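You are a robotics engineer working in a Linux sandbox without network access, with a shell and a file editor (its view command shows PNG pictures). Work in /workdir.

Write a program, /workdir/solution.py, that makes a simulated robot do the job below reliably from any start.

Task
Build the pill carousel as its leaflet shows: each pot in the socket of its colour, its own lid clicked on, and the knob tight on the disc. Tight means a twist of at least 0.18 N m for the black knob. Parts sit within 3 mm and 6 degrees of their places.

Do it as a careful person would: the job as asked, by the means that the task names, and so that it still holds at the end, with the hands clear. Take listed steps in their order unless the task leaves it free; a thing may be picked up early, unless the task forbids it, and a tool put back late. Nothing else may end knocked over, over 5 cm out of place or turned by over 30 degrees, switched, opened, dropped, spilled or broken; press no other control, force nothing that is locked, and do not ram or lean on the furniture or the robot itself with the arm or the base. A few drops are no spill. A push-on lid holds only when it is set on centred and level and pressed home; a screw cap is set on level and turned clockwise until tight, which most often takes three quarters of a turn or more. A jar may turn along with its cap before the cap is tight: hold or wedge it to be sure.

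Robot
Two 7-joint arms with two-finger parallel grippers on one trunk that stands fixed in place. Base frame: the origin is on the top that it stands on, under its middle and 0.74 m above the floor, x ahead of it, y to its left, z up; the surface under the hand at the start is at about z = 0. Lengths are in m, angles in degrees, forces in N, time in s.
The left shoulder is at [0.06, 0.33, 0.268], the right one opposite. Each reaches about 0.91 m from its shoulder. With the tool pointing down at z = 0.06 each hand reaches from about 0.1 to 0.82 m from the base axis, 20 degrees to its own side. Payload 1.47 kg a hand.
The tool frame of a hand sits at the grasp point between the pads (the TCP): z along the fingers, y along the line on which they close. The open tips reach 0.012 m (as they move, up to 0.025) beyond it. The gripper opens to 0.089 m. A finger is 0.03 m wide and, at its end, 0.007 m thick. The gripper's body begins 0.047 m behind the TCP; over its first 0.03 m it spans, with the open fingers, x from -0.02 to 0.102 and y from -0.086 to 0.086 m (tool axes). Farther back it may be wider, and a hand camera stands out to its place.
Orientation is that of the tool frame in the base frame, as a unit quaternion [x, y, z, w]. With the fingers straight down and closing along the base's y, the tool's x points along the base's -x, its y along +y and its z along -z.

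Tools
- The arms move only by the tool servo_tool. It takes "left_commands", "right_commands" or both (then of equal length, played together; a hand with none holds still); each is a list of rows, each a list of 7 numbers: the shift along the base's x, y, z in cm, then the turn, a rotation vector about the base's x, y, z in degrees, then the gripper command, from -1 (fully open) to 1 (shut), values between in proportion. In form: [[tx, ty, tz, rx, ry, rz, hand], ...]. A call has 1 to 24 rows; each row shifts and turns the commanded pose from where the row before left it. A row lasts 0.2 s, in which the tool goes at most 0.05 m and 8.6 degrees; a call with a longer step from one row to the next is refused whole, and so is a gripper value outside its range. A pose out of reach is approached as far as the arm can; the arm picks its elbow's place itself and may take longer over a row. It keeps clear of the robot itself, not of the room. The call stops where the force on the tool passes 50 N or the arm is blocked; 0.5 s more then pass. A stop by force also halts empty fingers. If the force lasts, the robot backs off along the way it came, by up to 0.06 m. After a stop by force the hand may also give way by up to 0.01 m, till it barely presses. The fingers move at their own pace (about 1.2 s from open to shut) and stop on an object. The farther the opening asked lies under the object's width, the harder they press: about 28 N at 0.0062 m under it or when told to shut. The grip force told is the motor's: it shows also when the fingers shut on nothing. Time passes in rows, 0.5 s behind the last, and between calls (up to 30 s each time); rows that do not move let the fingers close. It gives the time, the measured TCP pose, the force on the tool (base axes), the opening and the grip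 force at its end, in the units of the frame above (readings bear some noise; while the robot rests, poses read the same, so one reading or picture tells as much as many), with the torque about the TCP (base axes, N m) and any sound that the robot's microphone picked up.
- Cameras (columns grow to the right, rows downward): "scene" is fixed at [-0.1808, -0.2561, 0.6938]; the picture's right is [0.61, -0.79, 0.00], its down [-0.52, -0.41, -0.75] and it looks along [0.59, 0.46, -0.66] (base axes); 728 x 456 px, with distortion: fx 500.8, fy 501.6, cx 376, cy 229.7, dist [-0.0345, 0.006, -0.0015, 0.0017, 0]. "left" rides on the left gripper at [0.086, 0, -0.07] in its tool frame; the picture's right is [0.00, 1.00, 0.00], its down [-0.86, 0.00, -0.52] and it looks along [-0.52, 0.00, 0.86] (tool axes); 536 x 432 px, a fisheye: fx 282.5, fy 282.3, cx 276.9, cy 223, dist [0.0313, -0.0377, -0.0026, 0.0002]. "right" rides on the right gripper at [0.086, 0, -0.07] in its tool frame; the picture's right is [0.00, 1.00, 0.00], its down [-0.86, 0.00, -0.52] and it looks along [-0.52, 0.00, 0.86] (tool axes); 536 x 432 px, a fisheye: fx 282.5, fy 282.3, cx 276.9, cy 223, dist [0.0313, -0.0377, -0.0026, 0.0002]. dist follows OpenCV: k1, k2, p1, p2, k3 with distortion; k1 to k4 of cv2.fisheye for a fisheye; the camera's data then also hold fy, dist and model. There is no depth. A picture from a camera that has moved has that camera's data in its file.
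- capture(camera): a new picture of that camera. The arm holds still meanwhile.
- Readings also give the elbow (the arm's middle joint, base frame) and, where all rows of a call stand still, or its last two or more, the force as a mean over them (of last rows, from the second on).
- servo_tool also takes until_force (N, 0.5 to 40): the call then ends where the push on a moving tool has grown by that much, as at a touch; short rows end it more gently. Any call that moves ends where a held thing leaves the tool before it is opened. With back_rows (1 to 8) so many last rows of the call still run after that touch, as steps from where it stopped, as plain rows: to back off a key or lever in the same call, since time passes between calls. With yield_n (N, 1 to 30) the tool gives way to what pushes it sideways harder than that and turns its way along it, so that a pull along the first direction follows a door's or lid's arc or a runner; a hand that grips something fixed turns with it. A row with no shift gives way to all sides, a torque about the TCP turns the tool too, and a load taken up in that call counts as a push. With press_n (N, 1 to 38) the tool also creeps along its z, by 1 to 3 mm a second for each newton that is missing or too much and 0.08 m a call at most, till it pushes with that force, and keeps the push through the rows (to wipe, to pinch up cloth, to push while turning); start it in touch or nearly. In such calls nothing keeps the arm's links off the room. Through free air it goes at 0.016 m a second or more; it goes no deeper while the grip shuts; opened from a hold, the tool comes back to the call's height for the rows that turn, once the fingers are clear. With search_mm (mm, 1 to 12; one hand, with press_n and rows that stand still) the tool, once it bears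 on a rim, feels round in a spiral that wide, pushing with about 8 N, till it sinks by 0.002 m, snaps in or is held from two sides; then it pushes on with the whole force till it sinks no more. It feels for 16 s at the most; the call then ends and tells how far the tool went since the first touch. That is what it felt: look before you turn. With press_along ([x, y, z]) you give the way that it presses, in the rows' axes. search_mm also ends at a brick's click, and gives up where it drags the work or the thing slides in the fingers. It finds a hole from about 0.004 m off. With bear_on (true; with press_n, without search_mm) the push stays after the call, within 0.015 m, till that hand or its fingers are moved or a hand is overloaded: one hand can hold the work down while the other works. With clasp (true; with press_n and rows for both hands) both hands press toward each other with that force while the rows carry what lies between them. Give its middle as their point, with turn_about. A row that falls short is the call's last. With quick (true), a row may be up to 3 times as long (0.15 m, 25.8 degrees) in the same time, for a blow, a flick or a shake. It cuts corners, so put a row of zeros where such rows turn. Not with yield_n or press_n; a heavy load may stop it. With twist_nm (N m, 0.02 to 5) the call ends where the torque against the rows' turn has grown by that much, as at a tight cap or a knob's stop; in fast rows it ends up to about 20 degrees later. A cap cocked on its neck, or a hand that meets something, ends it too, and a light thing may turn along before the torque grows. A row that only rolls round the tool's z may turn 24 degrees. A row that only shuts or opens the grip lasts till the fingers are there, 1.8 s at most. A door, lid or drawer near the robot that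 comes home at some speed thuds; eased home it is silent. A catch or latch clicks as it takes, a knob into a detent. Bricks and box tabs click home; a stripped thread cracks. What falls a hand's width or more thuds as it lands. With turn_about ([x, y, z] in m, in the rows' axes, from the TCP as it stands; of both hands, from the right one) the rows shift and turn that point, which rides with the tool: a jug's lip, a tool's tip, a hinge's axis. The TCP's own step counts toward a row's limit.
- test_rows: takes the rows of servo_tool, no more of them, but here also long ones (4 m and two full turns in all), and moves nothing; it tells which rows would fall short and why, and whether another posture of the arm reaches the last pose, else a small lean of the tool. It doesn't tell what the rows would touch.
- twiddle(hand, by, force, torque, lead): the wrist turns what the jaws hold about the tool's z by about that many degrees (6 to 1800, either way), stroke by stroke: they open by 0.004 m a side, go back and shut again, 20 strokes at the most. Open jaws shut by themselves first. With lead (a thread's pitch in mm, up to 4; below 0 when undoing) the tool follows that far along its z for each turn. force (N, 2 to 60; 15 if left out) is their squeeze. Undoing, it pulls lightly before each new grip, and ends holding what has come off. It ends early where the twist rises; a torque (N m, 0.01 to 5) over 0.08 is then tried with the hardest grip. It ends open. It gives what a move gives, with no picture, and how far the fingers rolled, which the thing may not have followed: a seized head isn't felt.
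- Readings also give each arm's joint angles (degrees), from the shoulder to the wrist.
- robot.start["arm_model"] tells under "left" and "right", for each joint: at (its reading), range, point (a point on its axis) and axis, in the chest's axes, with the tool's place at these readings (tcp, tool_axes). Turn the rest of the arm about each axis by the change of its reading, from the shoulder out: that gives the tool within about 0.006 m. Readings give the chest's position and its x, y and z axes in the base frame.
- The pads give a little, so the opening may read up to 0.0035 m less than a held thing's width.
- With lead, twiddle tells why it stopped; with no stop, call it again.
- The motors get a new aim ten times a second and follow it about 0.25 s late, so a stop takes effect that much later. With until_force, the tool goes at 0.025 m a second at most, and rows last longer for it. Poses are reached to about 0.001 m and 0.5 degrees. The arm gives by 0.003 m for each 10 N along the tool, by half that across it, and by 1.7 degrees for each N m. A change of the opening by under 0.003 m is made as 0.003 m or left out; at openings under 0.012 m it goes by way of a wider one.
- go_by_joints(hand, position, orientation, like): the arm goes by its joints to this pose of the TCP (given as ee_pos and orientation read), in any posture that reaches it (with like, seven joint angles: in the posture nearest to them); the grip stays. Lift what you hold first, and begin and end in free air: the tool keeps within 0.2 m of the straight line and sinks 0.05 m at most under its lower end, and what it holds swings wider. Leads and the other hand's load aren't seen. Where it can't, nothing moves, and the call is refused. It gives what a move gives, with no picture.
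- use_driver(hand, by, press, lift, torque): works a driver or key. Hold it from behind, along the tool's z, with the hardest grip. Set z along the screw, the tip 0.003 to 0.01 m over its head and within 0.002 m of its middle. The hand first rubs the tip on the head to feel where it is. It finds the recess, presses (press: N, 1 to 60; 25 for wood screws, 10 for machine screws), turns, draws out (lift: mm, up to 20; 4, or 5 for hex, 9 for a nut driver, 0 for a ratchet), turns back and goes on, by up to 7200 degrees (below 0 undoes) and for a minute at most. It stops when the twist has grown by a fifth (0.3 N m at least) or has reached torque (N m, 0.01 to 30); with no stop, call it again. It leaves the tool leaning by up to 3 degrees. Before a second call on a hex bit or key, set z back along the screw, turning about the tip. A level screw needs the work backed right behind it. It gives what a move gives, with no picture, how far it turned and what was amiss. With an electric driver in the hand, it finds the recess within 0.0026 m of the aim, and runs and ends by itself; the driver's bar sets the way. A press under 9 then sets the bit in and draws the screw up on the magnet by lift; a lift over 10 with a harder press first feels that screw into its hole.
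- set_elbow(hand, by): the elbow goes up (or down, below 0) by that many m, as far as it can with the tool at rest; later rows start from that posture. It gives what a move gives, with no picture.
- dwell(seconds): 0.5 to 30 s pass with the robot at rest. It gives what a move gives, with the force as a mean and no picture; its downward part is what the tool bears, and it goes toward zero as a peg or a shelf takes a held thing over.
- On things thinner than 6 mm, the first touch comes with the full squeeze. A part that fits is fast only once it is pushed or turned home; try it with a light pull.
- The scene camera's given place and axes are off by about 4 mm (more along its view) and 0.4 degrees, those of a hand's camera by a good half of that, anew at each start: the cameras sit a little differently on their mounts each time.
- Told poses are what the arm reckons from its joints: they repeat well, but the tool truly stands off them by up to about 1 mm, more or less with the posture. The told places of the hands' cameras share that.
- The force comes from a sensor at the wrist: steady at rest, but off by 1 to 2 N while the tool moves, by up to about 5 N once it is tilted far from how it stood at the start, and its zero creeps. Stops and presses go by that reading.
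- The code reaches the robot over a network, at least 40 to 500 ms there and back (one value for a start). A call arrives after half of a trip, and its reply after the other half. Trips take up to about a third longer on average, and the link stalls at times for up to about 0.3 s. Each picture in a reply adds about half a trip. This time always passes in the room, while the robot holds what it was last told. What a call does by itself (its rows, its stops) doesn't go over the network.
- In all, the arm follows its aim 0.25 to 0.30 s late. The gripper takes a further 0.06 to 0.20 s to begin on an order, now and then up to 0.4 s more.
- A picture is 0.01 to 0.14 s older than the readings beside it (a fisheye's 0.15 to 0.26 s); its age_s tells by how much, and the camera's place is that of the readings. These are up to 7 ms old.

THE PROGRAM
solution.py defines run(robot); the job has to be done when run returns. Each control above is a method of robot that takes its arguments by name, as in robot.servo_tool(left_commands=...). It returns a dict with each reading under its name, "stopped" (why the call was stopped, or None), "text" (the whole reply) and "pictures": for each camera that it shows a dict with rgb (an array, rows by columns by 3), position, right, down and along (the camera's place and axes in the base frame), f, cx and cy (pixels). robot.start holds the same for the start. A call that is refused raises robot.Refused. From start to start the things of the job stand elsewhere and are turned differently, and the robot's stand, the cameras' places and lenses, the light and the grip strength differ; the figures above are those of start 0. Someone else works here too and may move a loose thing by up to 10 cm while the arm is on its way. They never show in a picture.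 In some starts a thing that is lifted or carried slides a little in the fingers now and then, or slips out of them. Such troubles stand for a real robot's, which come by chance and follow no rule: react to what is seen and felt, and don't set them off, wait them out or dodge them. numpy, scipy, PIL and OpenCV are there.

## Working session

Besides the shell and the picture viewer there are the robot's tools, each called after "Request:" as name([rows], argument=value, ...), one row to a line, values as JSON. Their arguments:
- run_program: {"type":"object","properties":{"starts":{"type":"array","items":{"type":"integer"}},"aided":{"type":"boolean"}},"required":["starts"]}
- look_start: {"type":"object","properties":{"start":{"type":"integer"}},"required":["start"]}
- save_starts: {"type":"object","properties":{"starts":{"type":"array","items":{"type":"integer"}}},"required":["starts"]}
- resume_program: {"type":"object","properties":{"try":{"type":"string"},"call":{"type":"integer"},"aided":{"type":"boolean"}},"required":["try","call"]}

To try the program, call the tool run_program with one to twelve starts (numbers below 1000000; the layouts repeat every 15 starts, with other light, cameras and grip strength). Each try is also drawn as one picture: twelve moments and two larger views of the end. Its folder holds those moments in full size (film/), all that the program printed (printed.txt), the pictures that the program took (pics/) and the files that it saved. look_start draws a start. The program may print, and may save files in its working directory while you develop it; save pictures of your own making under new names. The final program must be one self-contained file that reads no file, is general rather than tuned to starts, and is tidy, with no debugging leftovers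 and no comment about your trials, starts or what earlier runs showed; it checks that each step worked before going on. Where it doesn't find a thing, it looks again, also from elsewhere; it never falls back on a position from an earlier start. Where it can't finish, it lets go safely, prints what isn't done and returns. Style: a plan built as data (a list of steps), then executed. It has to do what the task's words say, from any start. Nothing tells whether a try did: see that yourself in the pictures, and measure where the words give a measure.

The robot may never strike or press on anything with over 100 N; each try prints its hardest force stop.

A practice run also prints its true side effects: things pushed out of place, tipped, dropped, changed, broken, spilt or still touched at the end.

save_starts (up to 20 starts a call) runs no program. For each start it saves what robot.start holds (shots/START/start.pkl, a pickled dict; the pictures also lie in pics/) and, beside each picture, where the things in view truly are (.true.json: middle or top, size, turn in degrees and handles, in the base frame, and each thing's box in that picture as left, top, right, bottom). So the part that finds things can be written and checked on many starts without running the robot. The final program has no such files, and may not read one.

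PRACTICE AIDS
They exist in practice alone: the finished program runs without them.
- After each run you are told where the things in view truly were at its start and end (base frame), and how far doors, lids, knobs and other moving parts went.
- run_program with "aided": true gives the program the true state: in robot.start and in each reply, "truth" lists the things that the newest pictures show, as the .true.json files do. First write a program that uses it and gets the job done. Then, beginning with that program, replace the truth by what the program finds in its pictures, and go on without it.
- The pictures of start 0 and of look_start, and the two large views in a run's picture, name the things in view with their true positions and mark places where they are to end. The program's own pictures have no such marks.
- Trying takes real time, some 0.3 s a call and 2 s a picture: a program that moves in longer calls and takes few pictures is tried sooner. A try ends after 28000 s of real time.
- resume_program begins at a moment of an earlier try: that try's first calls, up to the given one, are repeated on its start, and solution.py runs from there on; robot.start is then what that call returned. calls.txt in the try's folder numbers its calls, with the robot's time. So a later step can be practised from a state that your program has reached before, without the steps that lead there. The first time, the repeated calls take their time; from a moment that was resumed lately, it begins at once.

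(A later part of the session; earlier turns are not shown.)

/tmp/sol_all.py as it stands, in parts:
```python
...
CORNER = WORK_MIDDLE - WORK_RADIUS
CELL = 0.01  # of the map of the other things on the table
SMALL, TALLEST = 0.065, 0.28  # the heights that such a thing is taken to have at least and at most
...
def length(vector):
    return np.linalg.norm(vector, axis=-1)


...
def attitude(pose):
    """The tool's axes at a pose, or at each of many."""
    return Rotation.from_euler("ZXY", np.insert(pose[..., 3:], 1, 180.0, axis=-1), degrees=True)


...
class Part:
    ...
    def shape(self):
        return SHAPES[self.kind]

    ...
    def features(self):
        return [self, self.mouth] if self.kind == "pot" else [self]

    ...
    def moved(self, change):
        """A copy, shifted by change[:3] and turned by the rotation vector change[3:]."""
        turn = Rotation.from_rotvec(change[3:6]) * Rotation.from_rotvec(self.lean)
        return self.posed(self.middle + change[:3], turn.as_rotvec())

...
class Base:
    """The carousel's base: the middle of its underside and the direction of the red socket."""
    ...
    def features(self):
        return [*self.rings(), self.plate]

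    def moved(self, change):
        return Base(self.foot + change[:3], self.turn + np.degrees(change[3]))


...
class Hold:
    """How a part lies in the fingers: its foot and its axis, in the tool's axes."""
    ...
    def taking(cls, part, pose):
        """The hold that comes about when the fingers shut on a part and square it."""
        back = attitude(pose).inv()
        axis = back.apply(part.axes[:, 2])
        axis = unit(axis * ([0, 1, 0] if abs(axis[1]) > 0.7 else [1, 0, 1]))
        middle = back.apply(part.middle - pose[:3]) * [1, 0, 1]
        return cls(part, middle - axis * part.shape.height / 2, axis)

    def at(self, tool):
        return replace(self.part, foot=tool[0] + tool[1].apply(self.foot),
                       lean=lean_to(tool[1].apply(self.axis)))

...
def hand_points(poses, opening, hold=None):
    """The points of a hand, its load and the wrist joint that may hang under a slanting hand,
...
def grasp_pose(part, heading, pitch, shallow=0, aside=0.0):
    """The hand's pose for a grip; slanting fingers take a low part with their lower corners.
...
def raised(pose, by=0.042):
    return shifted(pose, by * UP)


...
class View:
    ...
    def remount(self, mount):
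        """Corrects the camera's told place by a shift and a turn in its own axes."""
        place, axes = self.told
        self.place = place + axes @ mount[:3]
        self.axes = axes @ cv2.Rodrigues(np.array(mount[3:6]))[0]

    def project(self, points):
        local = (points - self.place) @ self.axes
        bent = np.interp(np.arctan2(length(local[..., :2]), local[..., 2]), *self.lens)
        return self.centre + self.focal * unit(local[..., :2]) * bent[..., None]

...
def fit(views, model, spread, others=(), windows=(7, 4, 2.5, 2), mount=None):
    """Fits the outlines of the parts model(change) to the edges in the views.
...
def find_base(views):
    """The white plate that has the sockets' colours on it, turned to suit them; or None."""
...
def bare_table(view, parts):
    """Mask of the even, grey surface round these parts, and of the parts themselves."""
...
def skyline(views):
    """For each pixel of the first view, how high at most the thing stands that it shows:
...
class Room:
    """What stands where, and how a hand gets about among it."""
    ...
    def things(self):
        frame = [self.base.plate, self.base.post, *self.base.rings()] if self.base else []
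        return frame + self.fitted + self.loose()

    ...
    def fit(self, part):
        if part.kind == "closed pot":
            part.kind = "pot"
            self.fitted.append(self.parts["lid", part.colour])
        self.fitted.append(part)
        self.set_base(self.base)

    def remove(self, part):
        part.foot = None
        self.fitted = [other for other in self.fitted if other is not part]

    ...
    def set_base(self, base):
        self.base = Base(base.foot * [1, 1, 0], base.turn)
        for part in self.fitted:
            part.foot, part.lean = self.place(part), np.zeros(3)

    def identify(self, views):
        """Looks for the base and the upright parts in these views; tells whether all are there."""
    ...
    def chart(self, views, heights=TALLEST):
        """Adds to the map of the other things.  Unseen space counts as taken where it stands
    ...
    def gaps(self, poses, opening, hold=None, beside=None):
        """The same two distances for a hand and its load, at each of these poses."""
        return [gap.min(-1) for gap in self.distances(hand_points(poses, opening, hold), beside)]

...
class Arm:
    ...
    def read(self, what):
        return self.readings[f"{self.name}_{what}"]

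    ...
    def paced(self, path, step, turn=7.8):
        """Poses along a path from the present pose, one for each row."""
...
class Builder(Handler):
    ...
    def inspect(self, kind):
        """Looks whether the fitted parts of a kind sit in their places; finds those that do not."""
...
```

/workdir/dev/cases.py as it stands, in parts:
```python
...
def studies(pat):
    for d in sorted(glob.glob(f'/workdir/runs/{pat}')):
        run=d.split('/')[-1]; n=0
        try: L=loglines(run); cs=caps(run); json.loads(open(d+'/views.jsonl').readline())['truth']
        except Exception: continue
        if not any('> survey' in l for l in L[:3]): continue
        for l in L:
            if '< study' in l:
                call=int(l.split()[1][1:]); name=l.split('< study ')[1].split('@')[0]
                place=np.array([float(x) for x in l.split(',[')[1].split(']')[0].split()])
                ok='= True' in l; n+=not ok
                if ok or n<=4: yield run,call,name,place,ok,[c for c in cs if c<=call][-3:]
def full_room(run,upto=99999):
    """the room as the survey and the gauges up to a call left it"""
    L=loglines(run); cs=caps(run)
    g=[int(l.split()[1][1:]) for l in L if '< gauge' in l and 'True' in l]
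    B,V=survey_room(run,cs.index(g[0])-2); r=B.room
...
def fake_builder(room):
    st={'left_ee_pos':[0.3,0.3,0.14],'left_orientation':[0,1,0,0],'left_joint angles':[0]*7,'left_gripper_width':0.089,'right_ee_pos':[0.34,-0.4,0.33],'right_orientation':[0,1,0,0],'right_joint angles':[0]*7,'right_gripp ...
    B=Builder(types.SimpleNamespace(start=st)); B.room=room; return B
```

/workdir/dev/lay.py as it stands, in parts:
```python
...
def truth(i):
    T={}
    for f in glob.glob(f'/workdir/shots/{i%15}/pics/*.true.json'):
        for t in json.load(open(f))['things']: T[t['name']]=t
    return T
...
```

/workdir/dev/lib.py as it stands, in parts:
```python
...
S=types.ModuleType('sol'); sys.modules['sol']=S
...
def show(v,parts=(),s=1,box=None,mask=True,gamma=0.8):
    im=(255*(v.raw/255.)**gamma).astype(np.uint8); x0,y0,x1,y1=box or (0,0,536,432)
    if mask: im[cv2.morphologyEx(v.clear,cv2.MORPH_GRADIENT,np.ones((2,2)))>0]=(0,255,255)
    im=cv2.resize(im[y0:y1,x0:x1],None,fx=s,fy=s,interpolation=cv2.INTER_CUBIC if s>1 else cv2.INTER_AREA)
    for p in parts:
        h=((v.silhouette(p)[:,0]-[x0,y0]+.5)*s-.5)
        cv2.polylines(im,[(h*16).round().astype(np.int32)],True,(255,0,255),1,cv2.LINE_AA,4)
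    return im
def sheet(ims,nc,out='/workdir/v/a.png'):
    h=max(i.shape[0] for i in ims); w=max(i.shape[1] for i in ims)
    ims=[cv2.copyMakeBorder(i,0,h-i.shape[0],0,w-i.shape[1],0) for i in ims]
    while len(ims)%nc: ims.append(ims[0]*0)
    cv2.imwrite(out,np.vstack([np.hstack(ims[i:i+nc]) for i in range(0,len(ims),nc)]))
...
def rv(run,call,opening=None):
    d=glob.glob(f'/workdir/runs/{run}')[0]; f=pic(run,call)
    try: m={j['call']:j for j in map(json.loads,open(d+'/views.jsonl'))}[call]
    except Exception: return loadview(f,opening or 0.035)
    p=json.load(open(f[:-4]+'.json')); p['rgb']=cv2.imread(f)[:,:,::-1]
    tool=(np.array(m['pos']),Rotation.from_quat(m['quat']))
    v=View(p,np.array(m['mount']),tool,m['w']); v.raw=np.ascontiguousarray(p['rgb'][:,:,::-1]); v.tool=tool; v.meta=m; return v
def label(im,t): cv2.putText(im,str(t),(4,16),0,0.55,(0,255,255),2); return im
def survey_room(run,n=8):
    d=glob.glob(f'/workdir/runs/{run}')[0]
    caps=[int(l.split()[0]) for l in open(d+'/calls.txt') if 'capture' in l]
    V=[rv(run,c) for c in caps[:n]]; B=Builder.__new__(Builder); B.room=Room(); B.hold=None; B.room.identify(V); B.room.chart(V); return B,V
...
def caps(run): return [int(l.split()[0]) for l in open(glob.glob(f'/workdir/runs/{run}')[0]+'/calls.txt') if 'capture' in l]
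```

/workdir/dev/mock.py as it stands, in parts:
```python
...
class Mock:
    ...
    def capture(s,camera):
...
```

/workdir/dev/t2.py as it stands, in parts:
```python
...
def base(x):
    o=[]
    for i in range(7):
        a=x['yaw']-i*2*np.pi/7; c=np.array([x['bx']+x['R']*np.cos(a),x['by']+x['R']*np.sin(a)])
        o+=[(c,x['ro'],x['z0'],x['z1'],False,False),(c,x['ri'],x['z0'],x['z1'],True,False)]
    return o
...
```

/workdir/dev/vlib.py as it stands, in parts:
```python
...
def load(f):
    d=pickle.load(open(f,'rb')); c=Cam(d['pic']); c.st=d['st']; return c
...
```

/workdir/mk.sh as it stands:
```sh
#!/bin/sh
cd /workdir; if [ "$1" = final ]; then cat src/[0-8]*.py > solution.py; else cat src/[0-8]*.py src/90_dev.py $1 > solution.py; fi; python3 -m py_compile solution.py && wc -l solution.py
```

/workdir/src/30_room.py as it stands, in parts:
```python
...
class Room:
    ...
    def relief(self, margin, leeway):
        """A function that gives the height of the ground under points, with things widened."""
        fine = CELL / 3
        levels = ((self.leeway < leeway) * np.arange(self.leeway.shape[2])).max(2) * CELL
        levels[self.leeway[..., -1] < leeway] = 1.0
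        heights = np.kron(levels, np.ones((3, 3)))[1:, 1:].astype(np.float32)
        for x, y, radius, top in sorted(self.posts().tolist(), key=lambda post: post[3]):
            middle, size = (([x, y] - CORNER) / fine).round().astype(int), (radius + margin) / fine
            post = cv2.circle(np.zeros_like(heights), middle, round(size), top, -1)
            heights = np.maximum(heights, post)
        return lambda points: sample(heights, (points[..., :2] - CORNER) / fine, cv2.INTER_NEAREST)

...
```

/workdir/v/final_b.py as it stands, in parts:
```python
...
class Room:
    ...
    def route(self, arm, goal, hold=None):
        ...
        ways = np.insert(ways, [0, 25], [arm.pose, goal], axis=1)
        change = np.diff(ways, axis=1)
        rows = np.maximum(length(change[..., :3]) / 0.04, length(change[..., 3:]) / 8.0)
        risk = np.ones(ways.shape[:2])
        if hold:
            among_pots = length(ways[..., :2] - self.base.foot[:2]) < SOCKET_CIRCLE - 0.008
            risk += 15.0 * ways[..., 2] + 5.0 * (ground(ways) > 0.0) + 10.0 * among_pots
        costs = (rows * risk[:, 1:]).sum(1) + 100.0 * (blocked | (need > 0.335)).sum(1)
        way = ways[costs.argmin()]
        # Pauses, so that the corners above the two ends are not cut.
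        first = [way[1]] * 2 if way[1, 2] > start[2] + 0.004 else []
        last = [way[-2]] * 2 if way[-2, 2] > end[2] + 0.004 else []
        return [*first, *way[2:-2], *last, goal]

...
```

```bash
cd /workdir/dev; cat > /tmp/b3.py <<'E'
from cases import *
r=pickle.load(open('/tmp/r137.pkl','rb'))
r.set_base(r.base.moved(np.array([0.044,0,0,0])))
B=fake_builder(r); arm=B.left
lid=r.parts['lid','purple']; print(lid.foot)
pose=grasp_pose(lid,-17.3,0.0); print(pose)
hold=Hold.taking(lid,pose); r.remove(lid)
def dist(p,op,hold=None):
    P=hand_points(p,op,hold); w=np.hypot(P[:,0]-0.2203,P[:,1]+0.0095)-0.005; d=np.maximum(w,P[:,2]-0.056); i=d.argmin(); return round(d[i],4),P[i],attitude(p).inv().apply(P[i]-p[:3])
print('grip',dist(pose,0.064))
st=raised(pose); arm.aim=(st[:3],attitude(st)); arm.opening=0.034
B.left.readings['left_gripper_width']=0.041; B.left.readings['left_joint angles']=[0]*6+[60]
print(arm.pose)
route=r.route(arm,np.array([0.285,0.2477,0.0952,29.3,0]),hold)
for p in arm.paced(route,0.04): print(p,dist(p,0.041,hold)[0])
print()
for p in arm.paced(route,0.01)[:14]: print(p,*dist(p,0.041,hold), r.gaps(p[None],0.034,hold)[1])
E
python3 -c "import sys; sys.path.insert(0,'.'); exec(open('/tmp/b3.py').read())"
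```

```text
[ 0.1464 -0.049  -0.    ]
[  0.1464  -0.049    0.0262 -17.3      0.    ]
grip (np.float64(0.0362), array([ 0.2192, -0.0507,  0.0862]), array([ 0.07, -0.02, -0.06]))
[  0.1464  -0.049    0.0682 -17.3      0.    ]
[  0.1663  -0.0211   0.0824 -14.0135   0.    ] 0.0285
[  0.1839   0.0096   0.0922 -10.5035   0.    ] 0.015
[ 0.1986  0.0435  0.0973 -6.6891  0.    ] 0.0205
[ 0.2147  0.0712  0.0802 -2.5759  0.    ] 0.0418
[0.2292 0.0965 0.0922 1.5623 0.    ] 0.0604
[0.2398 0.1208 0.1198 5.4409 0.    ] 0.0848
[0.2479 0.1459 0.1474 9.4524 0.    ] 0.1124
[ 0.2533  0.1718  0.1751 13.6092  0.    ] 0.1401
[ 0.2565  0.1977  0.2028 17.9738  0.    ] 0.1678
[ 0.2756  0.2168  0.2294 23.087   0.    ] 0.1917
[ 0.285   0.2477  0.231  29.3     0.    ] 0.2127
[ 0.285   0.2477  0.231  29.3     0.    ] 0.2127
[ 0.285   0.2477  0.2099 29.3     0.    ] 0.209
[ 0.285   0.2477  0.1717 29.3     0.    ] 0.1982
[ 0.285   0.2477  0.1334 29.3     0.    ] 0.1982
[ 0.285   0.2477  0.1048 29.3     0.    ] 0.1982
[ 0.285   0.2477  0.0952 29.3     0.    ] 0.1982

[  0.1523  -0.0412   0.0699 -16.3694   0.    ] 0.0363 [ 0.1791 -0.0068  0.091 ] [ 0.016  -0.0405 -0.021 ] [0.0263]
[  0.1582  -0.0334   0.0716 -15.4388   0.    ] 0.033 [ 0.1825 -0.0053  0.0844] [ 0.016  -0.0335 -0.0127] [0.0249]
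[  0.1627  -0.0267   0.0773 -14.6599   0.    ] 0.0304 [ 0.1857 -0.0017  0.0804] [ 0.016 -0.03  -0.003] [0.0244]
[  0.167   -0.0201   0.0834 -13.8952   0.    ] 0.0282 [ 0.1882 -0.0011  0.0671] [ 0.016  -0.0235  0.0163] [0.0246]
[  0.1716  -0.0128   0.0872 -13.0484   0.    ] 0.0227 [ 0.1926 -0.0102  0.061 ] [ 0.0198 -0.0072  0.0262] [0.0215]
[  0.1766  -0.0042   0.0872 -12.0639   0.    ] 0.0181 [ 0.1972 -0.0086  0.061 ] [0.0211 0.     0.0262] [0.0178]
[  0.1812   0.0041   0.089  -11.1177   0.    ] 0.0157 [0.2019 0.0001 0.0629] [0.0211 0.     0.0262] [0.0165]
[  0.1852   0.012    0.0937 -10.2284   0.    ] 0.0151 [0.2034 0.0014 0.0675] [0.0198 0.0072 0.0262] [0.0173]
[ 0.1891  0.0201  0.0973 -9.3092  0.    ] 0.017 [ 0.2016 -0.0027  0.073 ] [0.016  0.0205 0.0243] [0.0188]
[ 0.193   0.0293  0.0973 -8.2833  0.    ] 0.017 [0.2059 0.0067 0.073 ] [0.016  0.0205 0.0243] [0.0191]
[ 0.1968  0.0385  0.0973 -7.2504  0.    ] 0.017 [0.2092 0.0092 0.073 ] [0.016  0.0275 0.0243] [0.0232]
[ 0.2002  0.0478  0.0973 -6.203   0.    ] 0.0242 [0.2131 0.0188 0.073 ] [0.016  0.0275 0.0243] [0.0302]
[ 0.2043  0.056   0.0949 -5.1014  0.    ] 0.0269 [0.2173 0.0222 0.0786] [0.016  0.0325 0.0163] [0.0355]
[ 0.2093  0.0629  0.0897 -3.9392  0.    ] 0.0337 [0.223  0.0291 0.0831] [0.016  0.0328 0.0066] [0.0401]
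```

```bash
cd /workdir; cp solution.py v/final_b_check.py; cmp solution.py v/final_b.py; cat > solution.py <<'E'
def run(robot):
    s = robot.start
    print(s["left_ee_pos"], s["left_orientation"], s["left_gripper_width"], s["left_joint angles"], s["left_elbow"])
    r = robot.capture(camera="left")
    print([(t["name"], t["centre"], t.get("size")) for t in r.get("truth") or [] if "baffle" in t["name"]])
E
```

```text
(no output)
```

Request:
resume_program(try="033_start137", call=362, aided=true)

```text
start 137: the program ran to its end; ended at 625 s after 1 calls; force stops 0; side effects: pc lid sun is still touched; picture: runs/035_start137/film.png
truly, at the start (base frame, m): carousel base middle [0.232, 0.333, 0.041], turned -75.0 degrees; red pill pot middle [0.106, 0.495, 0.018], turned 8.0 degrees; orange pill pot middle [0.173, 0.509, 0.018], turned 103.0 degrees; yellow pill pot middle [0.297, 0.515, 0.018], turned -159.0 degrees; green pill pot middle [0.02, 0.416, 0.018], turned 125.0 degrees; teal pill pot middle [0.0, 0.57, 0.018], turned 74.0 degrees; blue pill pot middle [0.035, 0.206, 0.018], turned -164.0 degrees; purple pill pot middle [0.272, 0.583, 0.018], turned 50.0 degrees; grey locking disc middle [0.137, 0.607, 0.009], turned -176.0 degrees; red pot lid middle [0.406, 0.028, 0.006], turned 28.0 degrees; orange pot lid middle [0.15, 0.074, 0.006], turned 176.0 degrees; yellow pot lid middle [0.315, 0.054, 0.006], turned 172.0 degrees; green pot lid middle [0.162, 0.16, 0.006], turned -120.0 degrees; teal pot lid middle [0.426, 0.144, 0.006], turned -46.0 degrees; blue pot lid middle [0.352, 0.152, 0.006], turned -56.0 degrees; purple pot lid middle [0.146, -0.045, 0.006], turned 35.0 degrees
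truly, at the end (base frame, m): carousel base middle [0.273, 0.317, 0.041], turned 160.0 degrees; orange pill pot middle [0.211, 0.296, 0.03], turned -119.0 degrees; grey locking disc middle [0.137, 0.607, 0.009], turned -176.0 degrees; orange pot lid middle [0.15, 0.074, 0.006], turned 176.0 degrees; yellow pot lid middle [0.315, 0.054, 0.006], turned 172.0 degrees; green pot lid middle [0.162, 0.16, 0.006], turned -120.0 degrees; purple pot lid middle [0.146, -0.045, 0.048], turned 35.0 degrees; black knob middle [-0.027, 0.639, 0.011], turned 90.0 degrees; medicine cup middle [0.217, -0.075, 0.029], turned -77.0 degrees; green baffle middle [0.217, -0.008, 0.028], turned -77.0 degrees; nebuliser top middle [0.228, -0.149, 0.023], turned -77.0 degrees; white mouthpiece middle [0.25, -0.217, 0.018], turned -92.0 degrees; nebuliser compressor middle [0.359, -0.115, 0.046], turned -77.0 degrees; yellow air filter middle [0.287, -0.274, 0.011], turned -77.0 degrees; nebuliser leaflet middle [0.591, -0.103, 0.133], turned -77.0 degrees
[0.1461, -0.0458, 0.0679] [0.989, -0.146, 0.001, -0.002] 0.0414 [31.6, 1.7, 45.4, 145.8, -2.5, 33.2, 62.2] [0.0788, 0.2741, 0.56]
[]
```

```bash
cd /workdir; ./mk.sh final; cd dev; cat > /tmp/b3.py <<'E'
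from cases import *
r=pickle.load(open('/tmp/r137.pkl','rb'))
run='033_start137'
b=find_base([rv(run,365,0.042),rv(run,351,0.089)]); print(b)
r.set_base(b)
for (k,c),p in r.parts.items():
    if k=='pot' or (k=='lid' and c in('red','teal','blue')): r.fit(p)
B=fake_builder(r); arm=B.left
lid=r.parts['lid','purple']; lid.foot=np.array([0.1461,-0.0458,0])
pose=grasp_pose(lid,-17.3,0.0); print(pose)
hold=Hold.taking(lid,pose); r.remove(lid)
def dist(p,op,hold=None):
    P=hand_points(p,op,hold); w=np.hypot(P[:,0]-0.217,P[:,1]+0.008)-0.005; d=np.maximum(w,P[:,2]-0.056); i=d.argmin(); return round(d[i],4),P[i],attitude(p).inv().apply(P[i]-p[:3])
st=raised(pose); arm.aim=(st[:3],attitude(st)); arm.opening=0.034
B.left.readings['left_gripper_width']=0.0414; B.left.readings['left_joint angles']=[0]*6+[62.2]
print(arm.pose)
route=r.route(arm,np.array([0.285,0.2477,0.0952,29.3,0]),hold)
for p in route: print(p,dist(p,0.041,hold)[0])
print()
for p in arm.paced(route,0.04): print(p,dist(p,0.041,hold)[0])
E
python3 -c "import sys; sys.path.insert(0,'.'); exec(open('/tmp/b3.py').read())"
```

```text
1963 solution.py
Base(foot=array([0.274, 0.31 , 0.   ]), turn=np.float64(248.0))
[  0.1461  -0.0458   0.0262 -17.3      0.    ]
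[  0.1461  -0.0458   0.0682 -17.3      0.    ]
[  0.1582  -0.0296   0.0722 -15.3583   0.    ] 0.0301
[  0.1692  -0.0131   0.0872 -13.4167   0.    ] 0.022
[  0.179    0.0037   0.0872 -11.475    0.    ] 0.0139
[ 0.1875  0.0207  0.0973 -9.5333  0.    ] 0.0152
[ 0.1949  0.0378  0.0973 -7.5917  0.    ] 0.017
[ 0.2011  0.055   0.0973 -5.65    0.    ] 0.025
[ 0.2093  0.0664  0.089  -3.7083  0.    ] 0.0361
[ 0.2169  0.078   0.0746 -1.7667  0.    ] 0.0405
[0.2238 0.0897 0.0831 0.175  0.    ] 0.0522
[0.23   0.1016 0.0971 2.1167 0.    ] 0.0635
[0.2355 0.1136 0.1108 4.0583 0.    ] 0.0758
[0.2403 0.1256 0.1243 6.     0.    ] 0.0894
[0.2444 0.1376 0.1376 7.9417 0.    ] 0.1027
[0.2478 0.1496 0.1507 9.8833 0.    ] 0.1157
[ 0.2506  0.1616  0.1636 11.825   0.    ] 0.1286
[ 0.2527  0.1735  0.1762 13.7667  0.    ] 0.1413
[ 0.2541  0.1852  0.1887 15.7083  0.    ] 0.1538
[ 0.2549  0.1968  0.201  17.65    0.    ] 0.166
[ 0.2608  0.2047  0.2115 19.5917  0.    ] 0.1753
[ 0.2698  0.2108  0.2231 21.5333  0.    ] 0.1836
[ 0.2769  0.2184  0.231  23.475   0.    ] 0.1932
[ 0.2819  0.2273  0.231  25.4167  0.    ] 0.1985
[ 0.2846  0.2371  0.231  27.3583  0.    ] 0.2045
[ 0.285   0.2477  0.231  29.3     0.    ] 0.2127
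[ 0.285   0.2477  0.231  29.3     0.    ] 0.2127
[ 0.285   0.2477  0.0952 29.3     0.    ] 0.1978

[  0.1659  -0.018    0.0827 -13.9982   0.    ] 0.0261
[  0.1834   0.0125   0.0924 -10.4684   0.    ] 0.0133
[ 0.1979  0.0463  0.0973 -6.6317  0.    ] 0.021
[ 0.2141  0.0736  0.08   -2.4918  0.    ] 0.043
[0.2285 0.0987 0.0936 1.6371 0.    ] 0.0608
[0.2391 0.1227 0.1211 5.5377 0.    ] 0.0861
[0.2473 0.1477 0.1486 9.5714 0.    ] 0.1136
[ 0.2526  0.1734  0.1761 13.7502  0.    ] 0.1412
[ 0.2565  0.1989  0.2038 18.163   0.    ] 0.1686
[ 0.2761  0.2175  0.2301 23.2452  0.    ] 0.1921
[ 0.285   0.2477  0.231  29.3     0.    ] 0.2127
[ 0.285   0.2477  0.231  29.3     0.    ] 0.2127
[ 0.285   0.2477  0.2093 29.3     0.    ] 0.2088
[ 0.285   0.2477  0.1713 29.3     0.    ] 0.1978
[ 0.285   0.2477  0.1332 29.3     0.    ] 0.1978
[ 0.285   0.2477  0.1047 29.3     0.    ] 0.1978
[ 0.285   0.2477  0.0952 29.3     0.    ] 0.1978
```

```bash
cd /workdir/dev; python3 - <<'E'
s=open('/tmp/b3.py').read()
s=s.replace("B=fake_builder(r)","""cs=caps(run)
for c in cs:
    if c+2 in cs and c+4 in cs and c<360:
        G=[rv(run,k,0.089) for k in (c,c+2,c+4)]
        if G[0].tool[0][2]>0.25: print('gauge',c); r.chart(G[:1],skyline(G))
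pickle.dump(r,open('/tmp/r137b.pkl','wb'))
def H(r):
    H=((r.leeway<0)*(np.arange(r.leeway.shape[2])+1)).max(2)
    xs=np.arange(0.13,0.31,0.01); ys=np.arange(0.02,-0.11,-0.01)
    print('    '+' '.join('%2d'%round(x*100) for x in xs))
    for y in ys: print('%3d '%round(y*100)+' '.join('%2s'%(H[int(round((y-CORNER[1])/CELL)),int(round((x-CORNER[0])/CELL))] or '.') for x in xs))
H(r)
B=fake_builder(r)""")
open('/tmp/b3.py','w').write(s)
E
python3 -c "import sys; sys.path.insert(0,'.'); exec(open('/tmp/b3.py').read())"
```

```text
Base(foot=array([0.274, 0.31 , 0.   ]), turn=np.float64(248.0))
gauge 32
gauge 48
gauge 125
gauge 247
gauge 277
gauge 351
    13 14 15 16 17 18 19 20 21 22 23 24 25 26 27 28 29 30
  2  .  .  .  .  .  .  .  .  .  .  .  .  .  .  .  .  .  .
  1  .  .  .  .  .  .  .  .  .  .  .  .  .  .  .  .  .  .
  0  .  .  .  .  .  .  .  .  3  5  4  .  .  .  .  .  .  .
 -1  .  .  .  .  .  .  .  2  4  5  5  .  .  .  .  .  .  .
 -2  .  .  .  .  .  .  .  1  4  5  5  .  .  .  .  .  .  .
 -3  .  .  .  .  .  .  .  .  .  1  .  .  .  .  .  .  .  .
 -4  .  .  .  .  .  .  .  .  .  .  .  .  .  .  .  .  .  4
 -5  .  .  .  .  .  .  .  .  .  .  .  .  .  .  .  .  7  7
 -6  .  .  .  .  .  .  .  5  7  7  6  .  .  .  .  .  8  8
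 -7  .  .  .  .  .  .  .  7  7  7  7  6  .  .  .  .  8  8
 -8  .  .  .  .  .  .  .  7  7  7  7  6  3  .  .  .  7  8
 -9  .  .  .  .  .  .  7  7  7  7  7  2  4  .  .  .  6  8
-10  .  .  .  .  .  .  .  7  7  7  6  3  .  .  .  .  4  8
[  0.1461  -0.0458   0.0262 -17.3      0.    ]
[  0.1461  -0.0458   0.0682 -17.3      0.    ]
[  0.1582  -0.0296   0.0682 -15.3583   0.    ] 0.0301
[  0.1692  -0.0131   0.0772 -13.4167   0.    ] 0.022
[  0.179    0.0037   0.0872 -11.475    0.    ] 0.0139
[ 0.1875  0.0207  0.0872 -9.5333  0.    ] 0.0128
[ 0.1949  0.0378  0.0872 -7.5917  0.    ] 0.0142
[ 0.2011  0.055   0.0853 -5.65    0.    ] 0.024
[ 0.2093  0.0664  0.077  -3.7083  0.    ] 0.0354
[ 0.2169  0.078   0.0682 -1.7667  0.    ] 0.0405
[0.2238 0.0897 0.0682 0.175  0.    ] 0.0452
[0.23   0.1016 0.0682 2.1167 0.    ] 0.0499
[0.2355 0.1136 0.0682 4.0583 0.    ] 0.0614
[0.2403 0.1256 0.0682 6.     0.    ] 0.0705
[0.2444 0.1376 0.0682 7.9417 0.    ] 0.08
[0.2478 0.1496 0.0682 9.8833 0.    ] 0.0897
[ 0.2506  0.1616  0.079  11.825   0.    ] 0.1025
[ 0.2527  0.1735  0.0871 13.7667  0.    ] 0.1151
[ 0.2541  0.1852  0.089  15.7083  0.    ] 0.1245
[ 0.2549  0.1968  0.089  17.65    0.    ] 0.1367
[ 0.2608  0.2047  0.089  19.5917  0.    ] 0.147
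[ 0.2698  0.2108  0.089  21.5333  0.    ] 0.1572
[ 0.2769  0.2184  0.089  23.475   0.    ] 0.1668
[ 0.2819  0.2273  0.0952 25.4167  0.    ] 0.1768
[ 0.2846  0.2371  0.0952 27.3583  0.    ] 0.1872
[ 0.285   0.2477  0.0952 29.3     0.    ] 0.1978

[  0.1676  -0.0155   0.0759 -13.7006   0.    ] 0.0239
[  0.1852   0.016    0.0872 -10.0677   0.    ] 0.0141
[ 0.1999  0.0518  0.0856 -6.0106  0.    ] 0.0212
[ 0.2183  0.0803  0.0682 -1.3847  0.    ] 0.0416
[0.236  0.1148 0.0682 4.259  0.    ] 0.0617
[ 0.2481  0.1511  0.0695 10.1215  0.    ] 0.0912
[ 0.2539  0.1832  0.0887 15.377   0.    ] 0.1224
[ 0.2727  0.214   0.089  22.3289  0.    ] 0.1613
[ 0.2846  0.238   0.0952 27.52    0.    ] 0.1881
[ 0.285   0.2477  0.0952 29.3     0.    ] 0.1978
```

```bash
cd /workdir/dev; cat lay.py | head -20; cat > /tmp/b4.py <<'E'
from cases import *
from multiprocessing import Pool
def room_of(run):
    cs=caps(run)
    g=[c for c in cs if c+2 in cs and c+4 in cs and rv(run,c,0.089).tool[0][2]>0.25]
    V=[rv(run,c,0.089) for c in cs[:cs.index(g[0])]]; r=Room(); r.identify(V); r.chart(V)
    G=[rv(run,k,0.089) for k in (g[0],g[0]+2,g[0]+4)]; r.chart(G[:1],skyline(G)); r.first_views=[]
    return run,r.free,[(p.kind,p.foot) for p in r.things()],len(g)
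runs=[d.split('/')[-1] for d in sorted(glob.glob('/workdir/runs/029_*')+glob.glob('/workdir/runs/033_*'))]
out=[room_of(x) for x in runs]
pickle.dump(out,open('/tmp/maps.pkl','wb'))
E
time python3 -c "import sys; sys.path.insert(0,'.'); exec(open('/tmp/b4.py').read())"
```

```text
import json,glob,numpy as np,cv2
COL={'red':(0,0,230),'orange':(0,130,255),'yellow':(0,210,230),'green':(0,170,0),'teal':(170,170,0),'blue':(230,60,0),'purple':(200,0,150)}
def truth(i):
    T={}
    for f in glob.glob(f'/workdir/shots/{i%15}/pics/*.true.json'):
        for t in json.load(open(f))['things']: T[t['name']]=t
    return T
if __name__=='__main__':
  ims=[]
  for i in range(15):
    T=truth(i); s=380; im=np.full((400,330,3),255,np.uint8)
    P=lambda x,y:(int((x+0.1)*s),int((0.78-y)*s))
    for c,r in (((0.06,0.33),0.063),((0,0),0.05)): cv2.circle(im,P(*c),int(r*s),(0,0,0),-1)
    cv2.circle(im,P(0.06,0.33),int(.2*s),(200,200,200),1); cv2.circle(im,P(0.06,-0.33),int(.72*s),(200,200,255),1)
    for n,t in T.items():
        c=t['centre']; col=COL.get(n.split()[0],(120,120,120))
        if 'pill pot' in n: cv2.circle(im,P(*c[:2]),int(.018*s),col,2)
        elif 'lid' in n and c[1]<0.8: cv2.circle(im,P(*c[:2]),int(.021*s),col,-1)
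        elif 'carousel base' in n or 'disc' in n: cv2.circle(im,P(*c[:2]),int(t['size'][0]/2*s),(90,90,90),1)
        elif t['size'][0]<0.6:
real	1m37.251s
user	1m36.562s
sys	0m2.516s
```

```bash
cd /workdir/dev; cat > /tmp/b5.py <<'E'
from cases import *
out=pickle.load(open('/tmp/maps.pkl','rb'))
for run,free,things,ng in out:
    st=int(run.split('start')[1]); T=truth(st)
    standing=np.logical_and.accumulate(~free,axis=2); Hh=standing.sum(2)
    s=f'{run} L{st%15} '
    for n in ('green baffle','medicine cup','nebuliser top','white mouthpiece','yellow air filter'):
        if n in T:
            c=T[n]['centre']; i,j=int(round((c[1]-CORNER[1])/CELL)),int(round((c[0]-CORNER[0])/CELL))
            s+=f"{n.split()[1][:4]} {Hh[i-1:i+2,j-1:j+2].max() if i>0 else -1}({2*c[2]*100:.0f}) "
    lab,n=ndimage.label(Hh>0,np.ones((3,3)))
    real=np.array([t['centre'][:2] for k,t in T.items() if 'pot' not in k and 'carousel base' not in k and 'knob' not in k and 'disc' not in k])
    P=np.array([f[:2] for k,f in things])
    for k in range(1,n+1):
        m=lab==k; h=Hh[m].max(); c=np.argwhere(m).mean(0)[::-1]*CELL+CORNER
        if h<8 and length(real-c).min()>0.04 and length(P-c).min()<0.12: s+=f"[h{h} n{m.sum()} d{length(P-c).min()*100:.0f}]"
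    print(s)
print({k:(v['size']) for k,v in truth(2).items() if 'pot' not in k and v['centre'][1]<0.7})
E
time python3 -c "import sys; sys.path.insert(0,'.'); exec(open('/tmp/b5.py').read())"
```

```text
Traceback (most recent call last):
  File "<string>", line 1, in <module>
    import sys; sys.path.insert(0,'.'); exec(open('/tmp/b5.py').read())
                                        ~~~~^^^^^^^^^^^^^^^^^^^^^^^^^^^
  File "<string>", line 16, in <module>
ValueError: operands could not be broadcast together with shapes (0,) (2,) 

real	0m0.404s
user	0m0.549s
sys	0m0.055s
```

```bash
cd /workdir/dev; cat > /tmp/b6.py <<'E'
import glob,json,pickle
TT={}
for f in sorted(glob.glob('/workdir/runs/*/views.jsonl')):
    L=int(f.split('start')[1].split('/')[0])%15
    try: J=[json.loads(l) for l in open(f)][:14]
    except Exception: continue
    if len(J)<14 or J[0]['call']>12: continue
    for j in J:
        for k,v in (j.get('truth') or {}).items(): TT.setdefault(L,{}).setdefault(k,{'centre':v[0]})
pickle.dump(TT,open('/workdir/dev/others.pkl','wb'))
for L in sorted(TT): print(L,TT[L].get('green baffle'), len(TT[L]))
print([k for k in TT[2] if 'pot' not in k])
E
python3 /tmp/b6.py; sed -i "s/T=truth(st)/T=pickle.load(open('others.pkl','rb')).get(st%15)\n    if not T: continue/; /^print({k/d" /tmp/b5.py; python3 -c "import sys; sys.path.insert(0,'.'); exec(open('/tmp/b5.py').read())"
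```

```text
0 None 17
1 None 17
2 None 17
3 None 16
4 None 16
5 None 16
6 {'centre': [0.194, -0.01, 0.028]} 25
7 None 16
8 None 16
9 None 17
10 None 17
11 None 17
12 {'centre': [0.246, -0.094, 0.028]} 18
13 None 17
14 None 16
['carousel base', 'grey locking disc', 'black knob']Traceback (most recent call last):
  File "<string>", line 1, in <module>
    import sys; sys.path.insert(0,'.'); exec(open('/tmp/b5.py').read())
                                        ~~~~^^^^^^^^^^^^^^^^^^^^^^^^^^^
  File "<string>", line 17, in <module>
ValueError: operands could not be broadcast together with shapes (0,) (2,) 
```

```bash
cd /workdir/dev; cat > /tmp/b5.py <<'E'
from cases import *
out=pickle.load(open('/tmp/maps.pkl','rb'))
ims=[]
for run,free,things,ng in out:
    st=int(run.split('start')[1])
    standing=np.logical_and.accumulate(~free,axis=2); Hh=standing.sum(2)
    s=f'{run} L{st%15} '
    lab,n=ndimage.label(Hh>0,np.ones((3,3)))
    P=np.array([f[:2] for k,f in things])
    for k in range(1,n+1):
        m=lab==k; h=Hh[m].max(); c=np.argwhere(m).mean(0)[::-1]*CELL+CORNER
        if m.sum()<30 and length(P-c).min()<0.14: s+=f"[{c[0]:.2f},{c[1]:.2f} h{h} n{m.sum()} d{length(P-c).min()*100:.0f}]"
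    print(s)
E
python3 -c "import sys; sys.path.insert(0,'.'); exec(open('/tmp/b5.py').read())"
```

```text
029_start105 L0 [0.25,-0.08 h11 n11 d10][0.61,-0.05 h1 n1 d8][0.29,0.32 h1 n1 d5]
029_start106 L1 [0.27,-0.07 h7 n11 d10][0.07,0.22 h2 n2 d12]
029_start107 L2 [0.22,-0.08 h11 n26 d8][0.22,-0.01 h8 n13 d8]
029_start108 L3 [0.24,-0.11 h7 n10 d10][0.25,0.36 h1 n1 d5]
029_start109 L4 [0.21,-0.07 h7 n14 d9][0.17,0.14 h1 n1 d7][0.04,0.18 h1 n1 d8][0.50,0.53 h1 n1 d5]
029_start110 L5 [0.21,-0.07 h8 n10 d7][0.56,0.55 h3 n2 d5]
029_start111 L6 [0.19,-0.01 h8 n13 d10][-0.04,0.32 h3 n2 d10][-0.04,0.34 h1 n1 d8][0.32,0.67 h3 n3 d4]
029_start112 L7 [0.22,-0.06 h9 n12 d7]
029_start113 L8 [0.26,-0.12 h7 n13 d7]
029_start117 L12 [0.08,-0.14 h3 n11 d10][0.16,0.28 h4 n3 d6][-0.04,0.30 h2 n2 d9]
029_start118 L13 [0.22,-0.06 h11 n10 d7]
029_start119 L14 [0.23,-0.08 h7 n12 d11]
033_start135 L0 [0.24,-0.08 h10 n13 d10][0.29,0.32 h1 n1 d5]
033_start137 L2 [0.22,-0.01 h11 n14 d8][0.08,0.18 h2 n2 d5][0.11,0.22 h5 n6 d7][-0.04,0.30 h3 n4 d12]
033_start141 L6 [0.19,-0.01 h7 n11 d11][0.48,0.13 h1 n1 d13][0.32,0.67 h2 n3 d4]
033_start144 L9 [0.23,-0.07 h8 n7 d12]
033_start145 L10 [0.22,-0.09 h1 n1 d10][-0.07,0.18 h2 n1 d14][0.15,0.70 h22 n3 d14]
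033_start146 L11 [0.23,-0.10 h7 n10 d8][0.05,0.21 h1 n2 d9][0.04,0.23 h1 n1 d10][0.30,0.37 h1 n1 d5]
033_start147 L12 [0.16,0.28 h5 n4 d6][-0.04,0.30 h4 n5 d10][0.31,0.60 h1 n1 d4]
033_start149 L14 [0.23,-0.09 h7 n12 d11]
```

```bash
cd /workdir/dev; cat > /tmp/b7.py <<'E'
from cases import *
ims=[]
for run,P in (('033_start145',[0.22,-0.09,0.03]),('033_start147',[0.246,-0.094,0.03])):
  cs=caps(run)
  B,V=survey_room(run,8); r=B.room
  for c in cs[3:9]:
    v=rv(run,c,0.089)
    p=v.project(np.array([P]))[0].astype(int)
    x0=int(np.clip(p[0]-55,0,536-110)); y0=int(np.clip(p[1]-55,0,432-110))
    m=bare_table(v,r.things())
    v.raw[m>0]=(v.raw[m>0]*[0.6,0.6,1.0]).astype(np.uint8)
    ims.append(label(show(v,s=2,box=(x0,y0,x0+110,y0+110),mask=False),c))
sheet(ims,6)
E
python3 -c "import sys; sys.path.insert(0,'.'); exec(open('/tmp/b7.py').read())"
```

```text
(no output)
```

View /workdir/v/a.png

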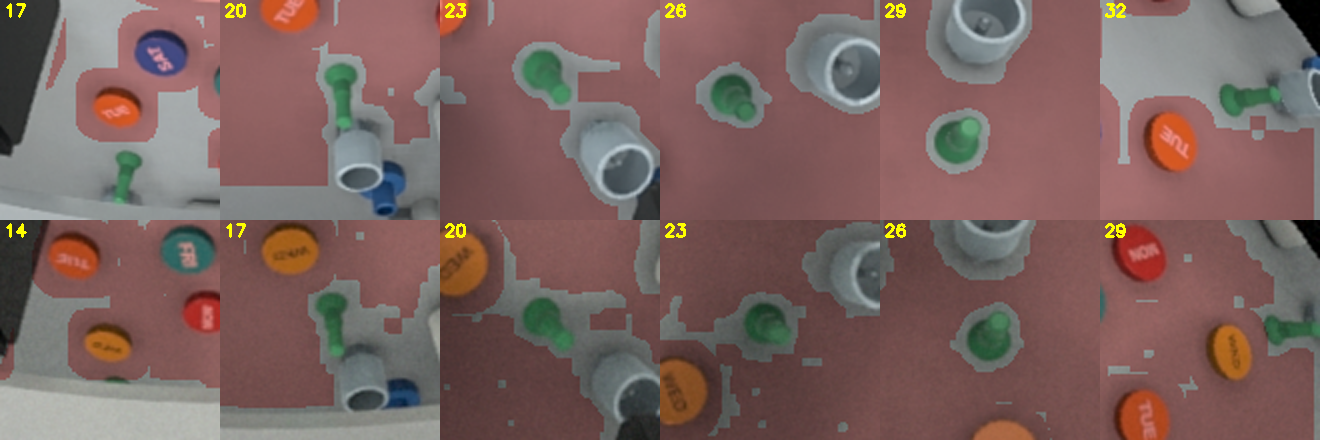

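```bash
cd /workdir/dev; cat > /tmp/b8.py <<'E'
from cases import *
import inspect,textwrap
r=pickle.load(open('/tmp/r137b.pkl','rb')); r.chart([])
src=textwrap.dedent(inspect.getsource(Room.route)).replace("way = ways[costs.argmin()]","self.costs=costs; way = ways[np.argsort(costs)[self.k]]")
exec(src,S.__dict__); Room.route=S.route
B=fake_builder(r); arm=B.left
lid=r.parts['lid','purple']; lid.foot=np.array([0.1461,-0.0458,0])
pose=grasp_pose(lid,-16.8,0.0)
hold=Hold.taking(lid,pose); r.remove(lid)
def dist(p,op,hold=None):
    P=hand_points(p,op,hold); w=np.hypot(P[:,0]-0.217,P[:,1]+0.008)-0.0055; d=np.maximum(w,P[:,2]-0.056)
    c=hold.at((p[:3],attitude(p))).foot
    return min(d.min(),max(np.hypot(c[0]-0.217,c[1]+0.008)-0.0266,c[2]-0.056))
st=raised(pose); arm.aim=(st[:3],attitude(st)); arm.opening=0.034
B.left.readings['left_gripper_width']=0.0414; B.left.readings['left_joint angles']=[0]*6+[62.2]
for k in range(0,14):
    r.k=k; route=r.route(arm,np.array([0.285,0.2477,0.0952,29.3,0]),hold)
    rows=np.vstack([st,arm.paced(route,0.04)]); t=np.arange(len(rows))*0.2; tt=np.arange(-0.3,t[-1],0.02)
    P=np.column_stack([np.interp(tt,t,c) for c in rows.T]); Q=ndimage.uniform_filter1d(P,15,axis=0,mode='nearest')
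    i=np.argsort(r.costs)[k]; print('bulge',(0,.04,-.04,.09,-.09,.15,-.15)[i//4],'cost %.1f rows %d'%(r.costs[i],len(rows)),'clear %.4f lagged %.4f'%(min(dist(p,0.041,hold) for p in P),min(dist(p,0.041,hold) for p in Q)))
E
python3 -c "import sys; sys.path.insert(0,'.'); exec(open('/tmp/b8.py').read())"
```

```text
bulge -0.04 cost 28.7 rows 11 clear 0.0110 lagged 0.0112
bulge -0.04 cost 29.3 rows 11 clear 0.0101 lagged 0.0104
bulge -0.04 cost 29.6 rows 11 clear 0.0102 lagged 0.0105
bulge -0.04 cost 30.1 rows 11 clear 0.0110 lagged 0.0113
bulge 0 cost 35.0 rows 12 clear 0.0049 lagged 0.0060
bulge 0 cost 35.0 rows 12 clear 0.0049 lagged 0.0059
bulge 0 cost 35.9 rows 14 clear 0.0048 lagged 0.0069
bulge 0 cost 35.9 rows 14 clear 0.0048 lagged 0.0069
bulge -0.09 cost 37.0 rows 11 clear 0.0279 lagged 0.0280
bulge -0.09 cost 37.8 rows 11 clear 0.0279 lagged 0.0281
bulge -0.09 cost 37.9 rows 11 clear 0.0279 lagged 0.0280
bulge -0.09 cost 38.8 rows 12 clear 0.0278 lagged 0.0280
bulge -0.15 cost 38.9 rows 12 clear 0.0355 lagged 0.0356
bulge -0.15 cost 39.7 rows 12 clear 0.0355 lagged 0.0357
```

```bash
cd /workdir/dev; cat > /tmp/b9.py <<'E'
from cases import *
run='033_start137'
cs=caps(run)
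V=[rv(run,c,0.089) for c in cs[:8]]; r=Room(); r.identify(V); r.chart(V)
G=[rv(run,k,0.089) for k in (32,34,36)]; r.chart(G[:1],skyline(G))
close=[rv(run,k,0.089) for k in (39,42,45)]
base=find_base(close)
change, share = fit(close, lambda c: base.moved(c).features(),[0.005, 0.005, 0.0, 0.05] + [0.0025] * 3 + [0.005] * 3,[base.post], (9, 6, 4, 2.5, 2), np.zeros(6))
print(change,share); r.set_base(base.moved(change)); mount=change[4:]
def H(r):
    H=((r.leeway<0)*(np.arange(r.leeway.shape[2])+1)).max(2)
    return [[int(H[int(round((y-CORNER[1])/CELL)),int(round((x-CORNER[0])/CELL))]) for x in (0.2,0.21,0.22,0.23)] for y in (0,-0.01,-0.02,-0.03)]
print(H(r))
for c in (48,125,247,277,351):
    G=[rv(run,k,0.089) for k in (c,c+2,c+4)]
    for v in G: v.remount(mount)
    r.chart(G[:1],skyline(G)); print(c,H(r))
r.set_base(Base(np.array([0.273,0.317,0]),250.0))
for (k,c),p in r.parts.items():
    if k=='pot' or (k=='lid' and c in('red','teal','blue')): r.fit(p)
r.first_views=[]
pickle.dump(r,open('/tmp/r137b.pkl','wb'))
E
python3 -c "import sys; sys.path.insert(0,'.'); exec(open('/tmp/b9.py').read())"; python3 -c "import sys; sys.path.insert(0,'.'); exec(open('/tmp/b8.py').read())" | head -8
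```

```text
[-0.0011  0.0024  0.      0.021  -0.0001  0.0024 -0.001  -0.006   0.0047 -0.0034] 0.9465648854961832
[[1, 4, 5, 5], [3, 5, 8, 10], [1, 4, 9, 11], [0, 3, 7, 0]]
48 [[1, 4, 5, 5], [3, 5, 8, 10], [1, 4, 9, 11], [0, 3, 7, 0]]
125 [[1, 4, 5, 5], [3, 5, 8, 10], [1, 4, 9, 11], [0, 3, 7, 0]]
247 [[1, 4, 5, 5], [3, 5, 7, 7], [1, 4, 6, 6], [0, 1, 1, 0]]
277 [[1, 4, 5, 5], [3, 4, 5, 6], [1, 4, 5, 6], [0, 1, 1, 0]]
351 [[0, 4, 5, 4], [3, 4, 5, 5], [1, 4, 5, 6], [0, 1, 1, 0]]
bulge 0 cost 25.2 rows 11 clear -0.0062 lagged -0.0068
bulge 0 cost 25.2 rows 11 clear -0.0063 lagged -0.0069
bulge 0 cost 25.2 rows 11 clear -0.0062 lagged -0.0068
bulge 0 cost 25.2 rows 11 clear -0.0062 lagged -0.0069
bulge -0.04 cost 26.1 rows 11 clear 0.0093 lagged 0.0094
bulge -0.04 cost 26.6 rows 11 clear 0.0083 lagged 0.0084
bulge -0.04 cost 27.0 rows 11 clear 0.0085 lagged 0.0086
bulge -0.04 cost 27.5 rows 11 clear 0.0094 lagged 0.0095
```

```bash
cd /workdir; rm -rf src_v4; cp -r src src_v4; python3 - <<'E'
f='/workdir/src/30_room.py'; s=open(f).read()
a='''        """A function that gives the height of the ground under points, with things widened."""
        fine = CELL / 3
        levels = ((self.leeway < leeway) * np.arange(self.leeway.shape[2])).max(2) * CELL
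        levels[self.leeway[..., -1] < leeway] = 1.0
'''
b='''        """A function that gives the height of the ground under points, with things widened.
        No other thing counts as low, since the map may lack a thin top."""
        fine = CELL / 3
        layers = np.maximum(np.arange(self.leeway.shape[2] - 1) * CELL, SMALL + 0.015)
        levels = ((self.leeway < leeway) * np.r_[layers, 1.0]).max(2)
'''
assert a in s; open(f,'w').write(s.replace(a,b))
E
cd dev; python3 -c "import sys; sys.path.insert(0,'.'); exec(open('/tmp/b8.py').read())" | head -12
```

```text
bulge 0 cost 30.4 rows 14 clear 0.0274 lagged 0.0265
bulge 0 cost 30.4 rows 14 clear 0.0275 lagged 0.0266
bulge 0 cost 30.4 rows 14 clear 0.0274 lagged 0.0265
bulge 0 cost 30.4 rows 14 clear 0.0275 lagged 0.0265
bulge -0.04 cost 30.8 rows 14 clear 0.0264 lagged 0.0256
bulge -0.04 cost 31.4 rows 14 clear 0.0269 lagged 0.0260
bulge -0.04 cost 31.7 rows 14 clear 0.0266 lagged 0.0260
bulge -0.04 cost 32.2 rows 14 clear 0.0265 lagged 0.0262
bulge -0.09 cost 35.9 rows 11 clear 0.0279 lagged 0.0280
bulge -0.09 cost 36.6 rows 11 clear 0.0279 lagged 0.0281
bulge -0.09 cost 36.7 rows 11 clear 0.0279 lagged 0.0280
bulge -0.09 cost 37.3 rows 12 clear 0.0278 lagged 0.0280
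```

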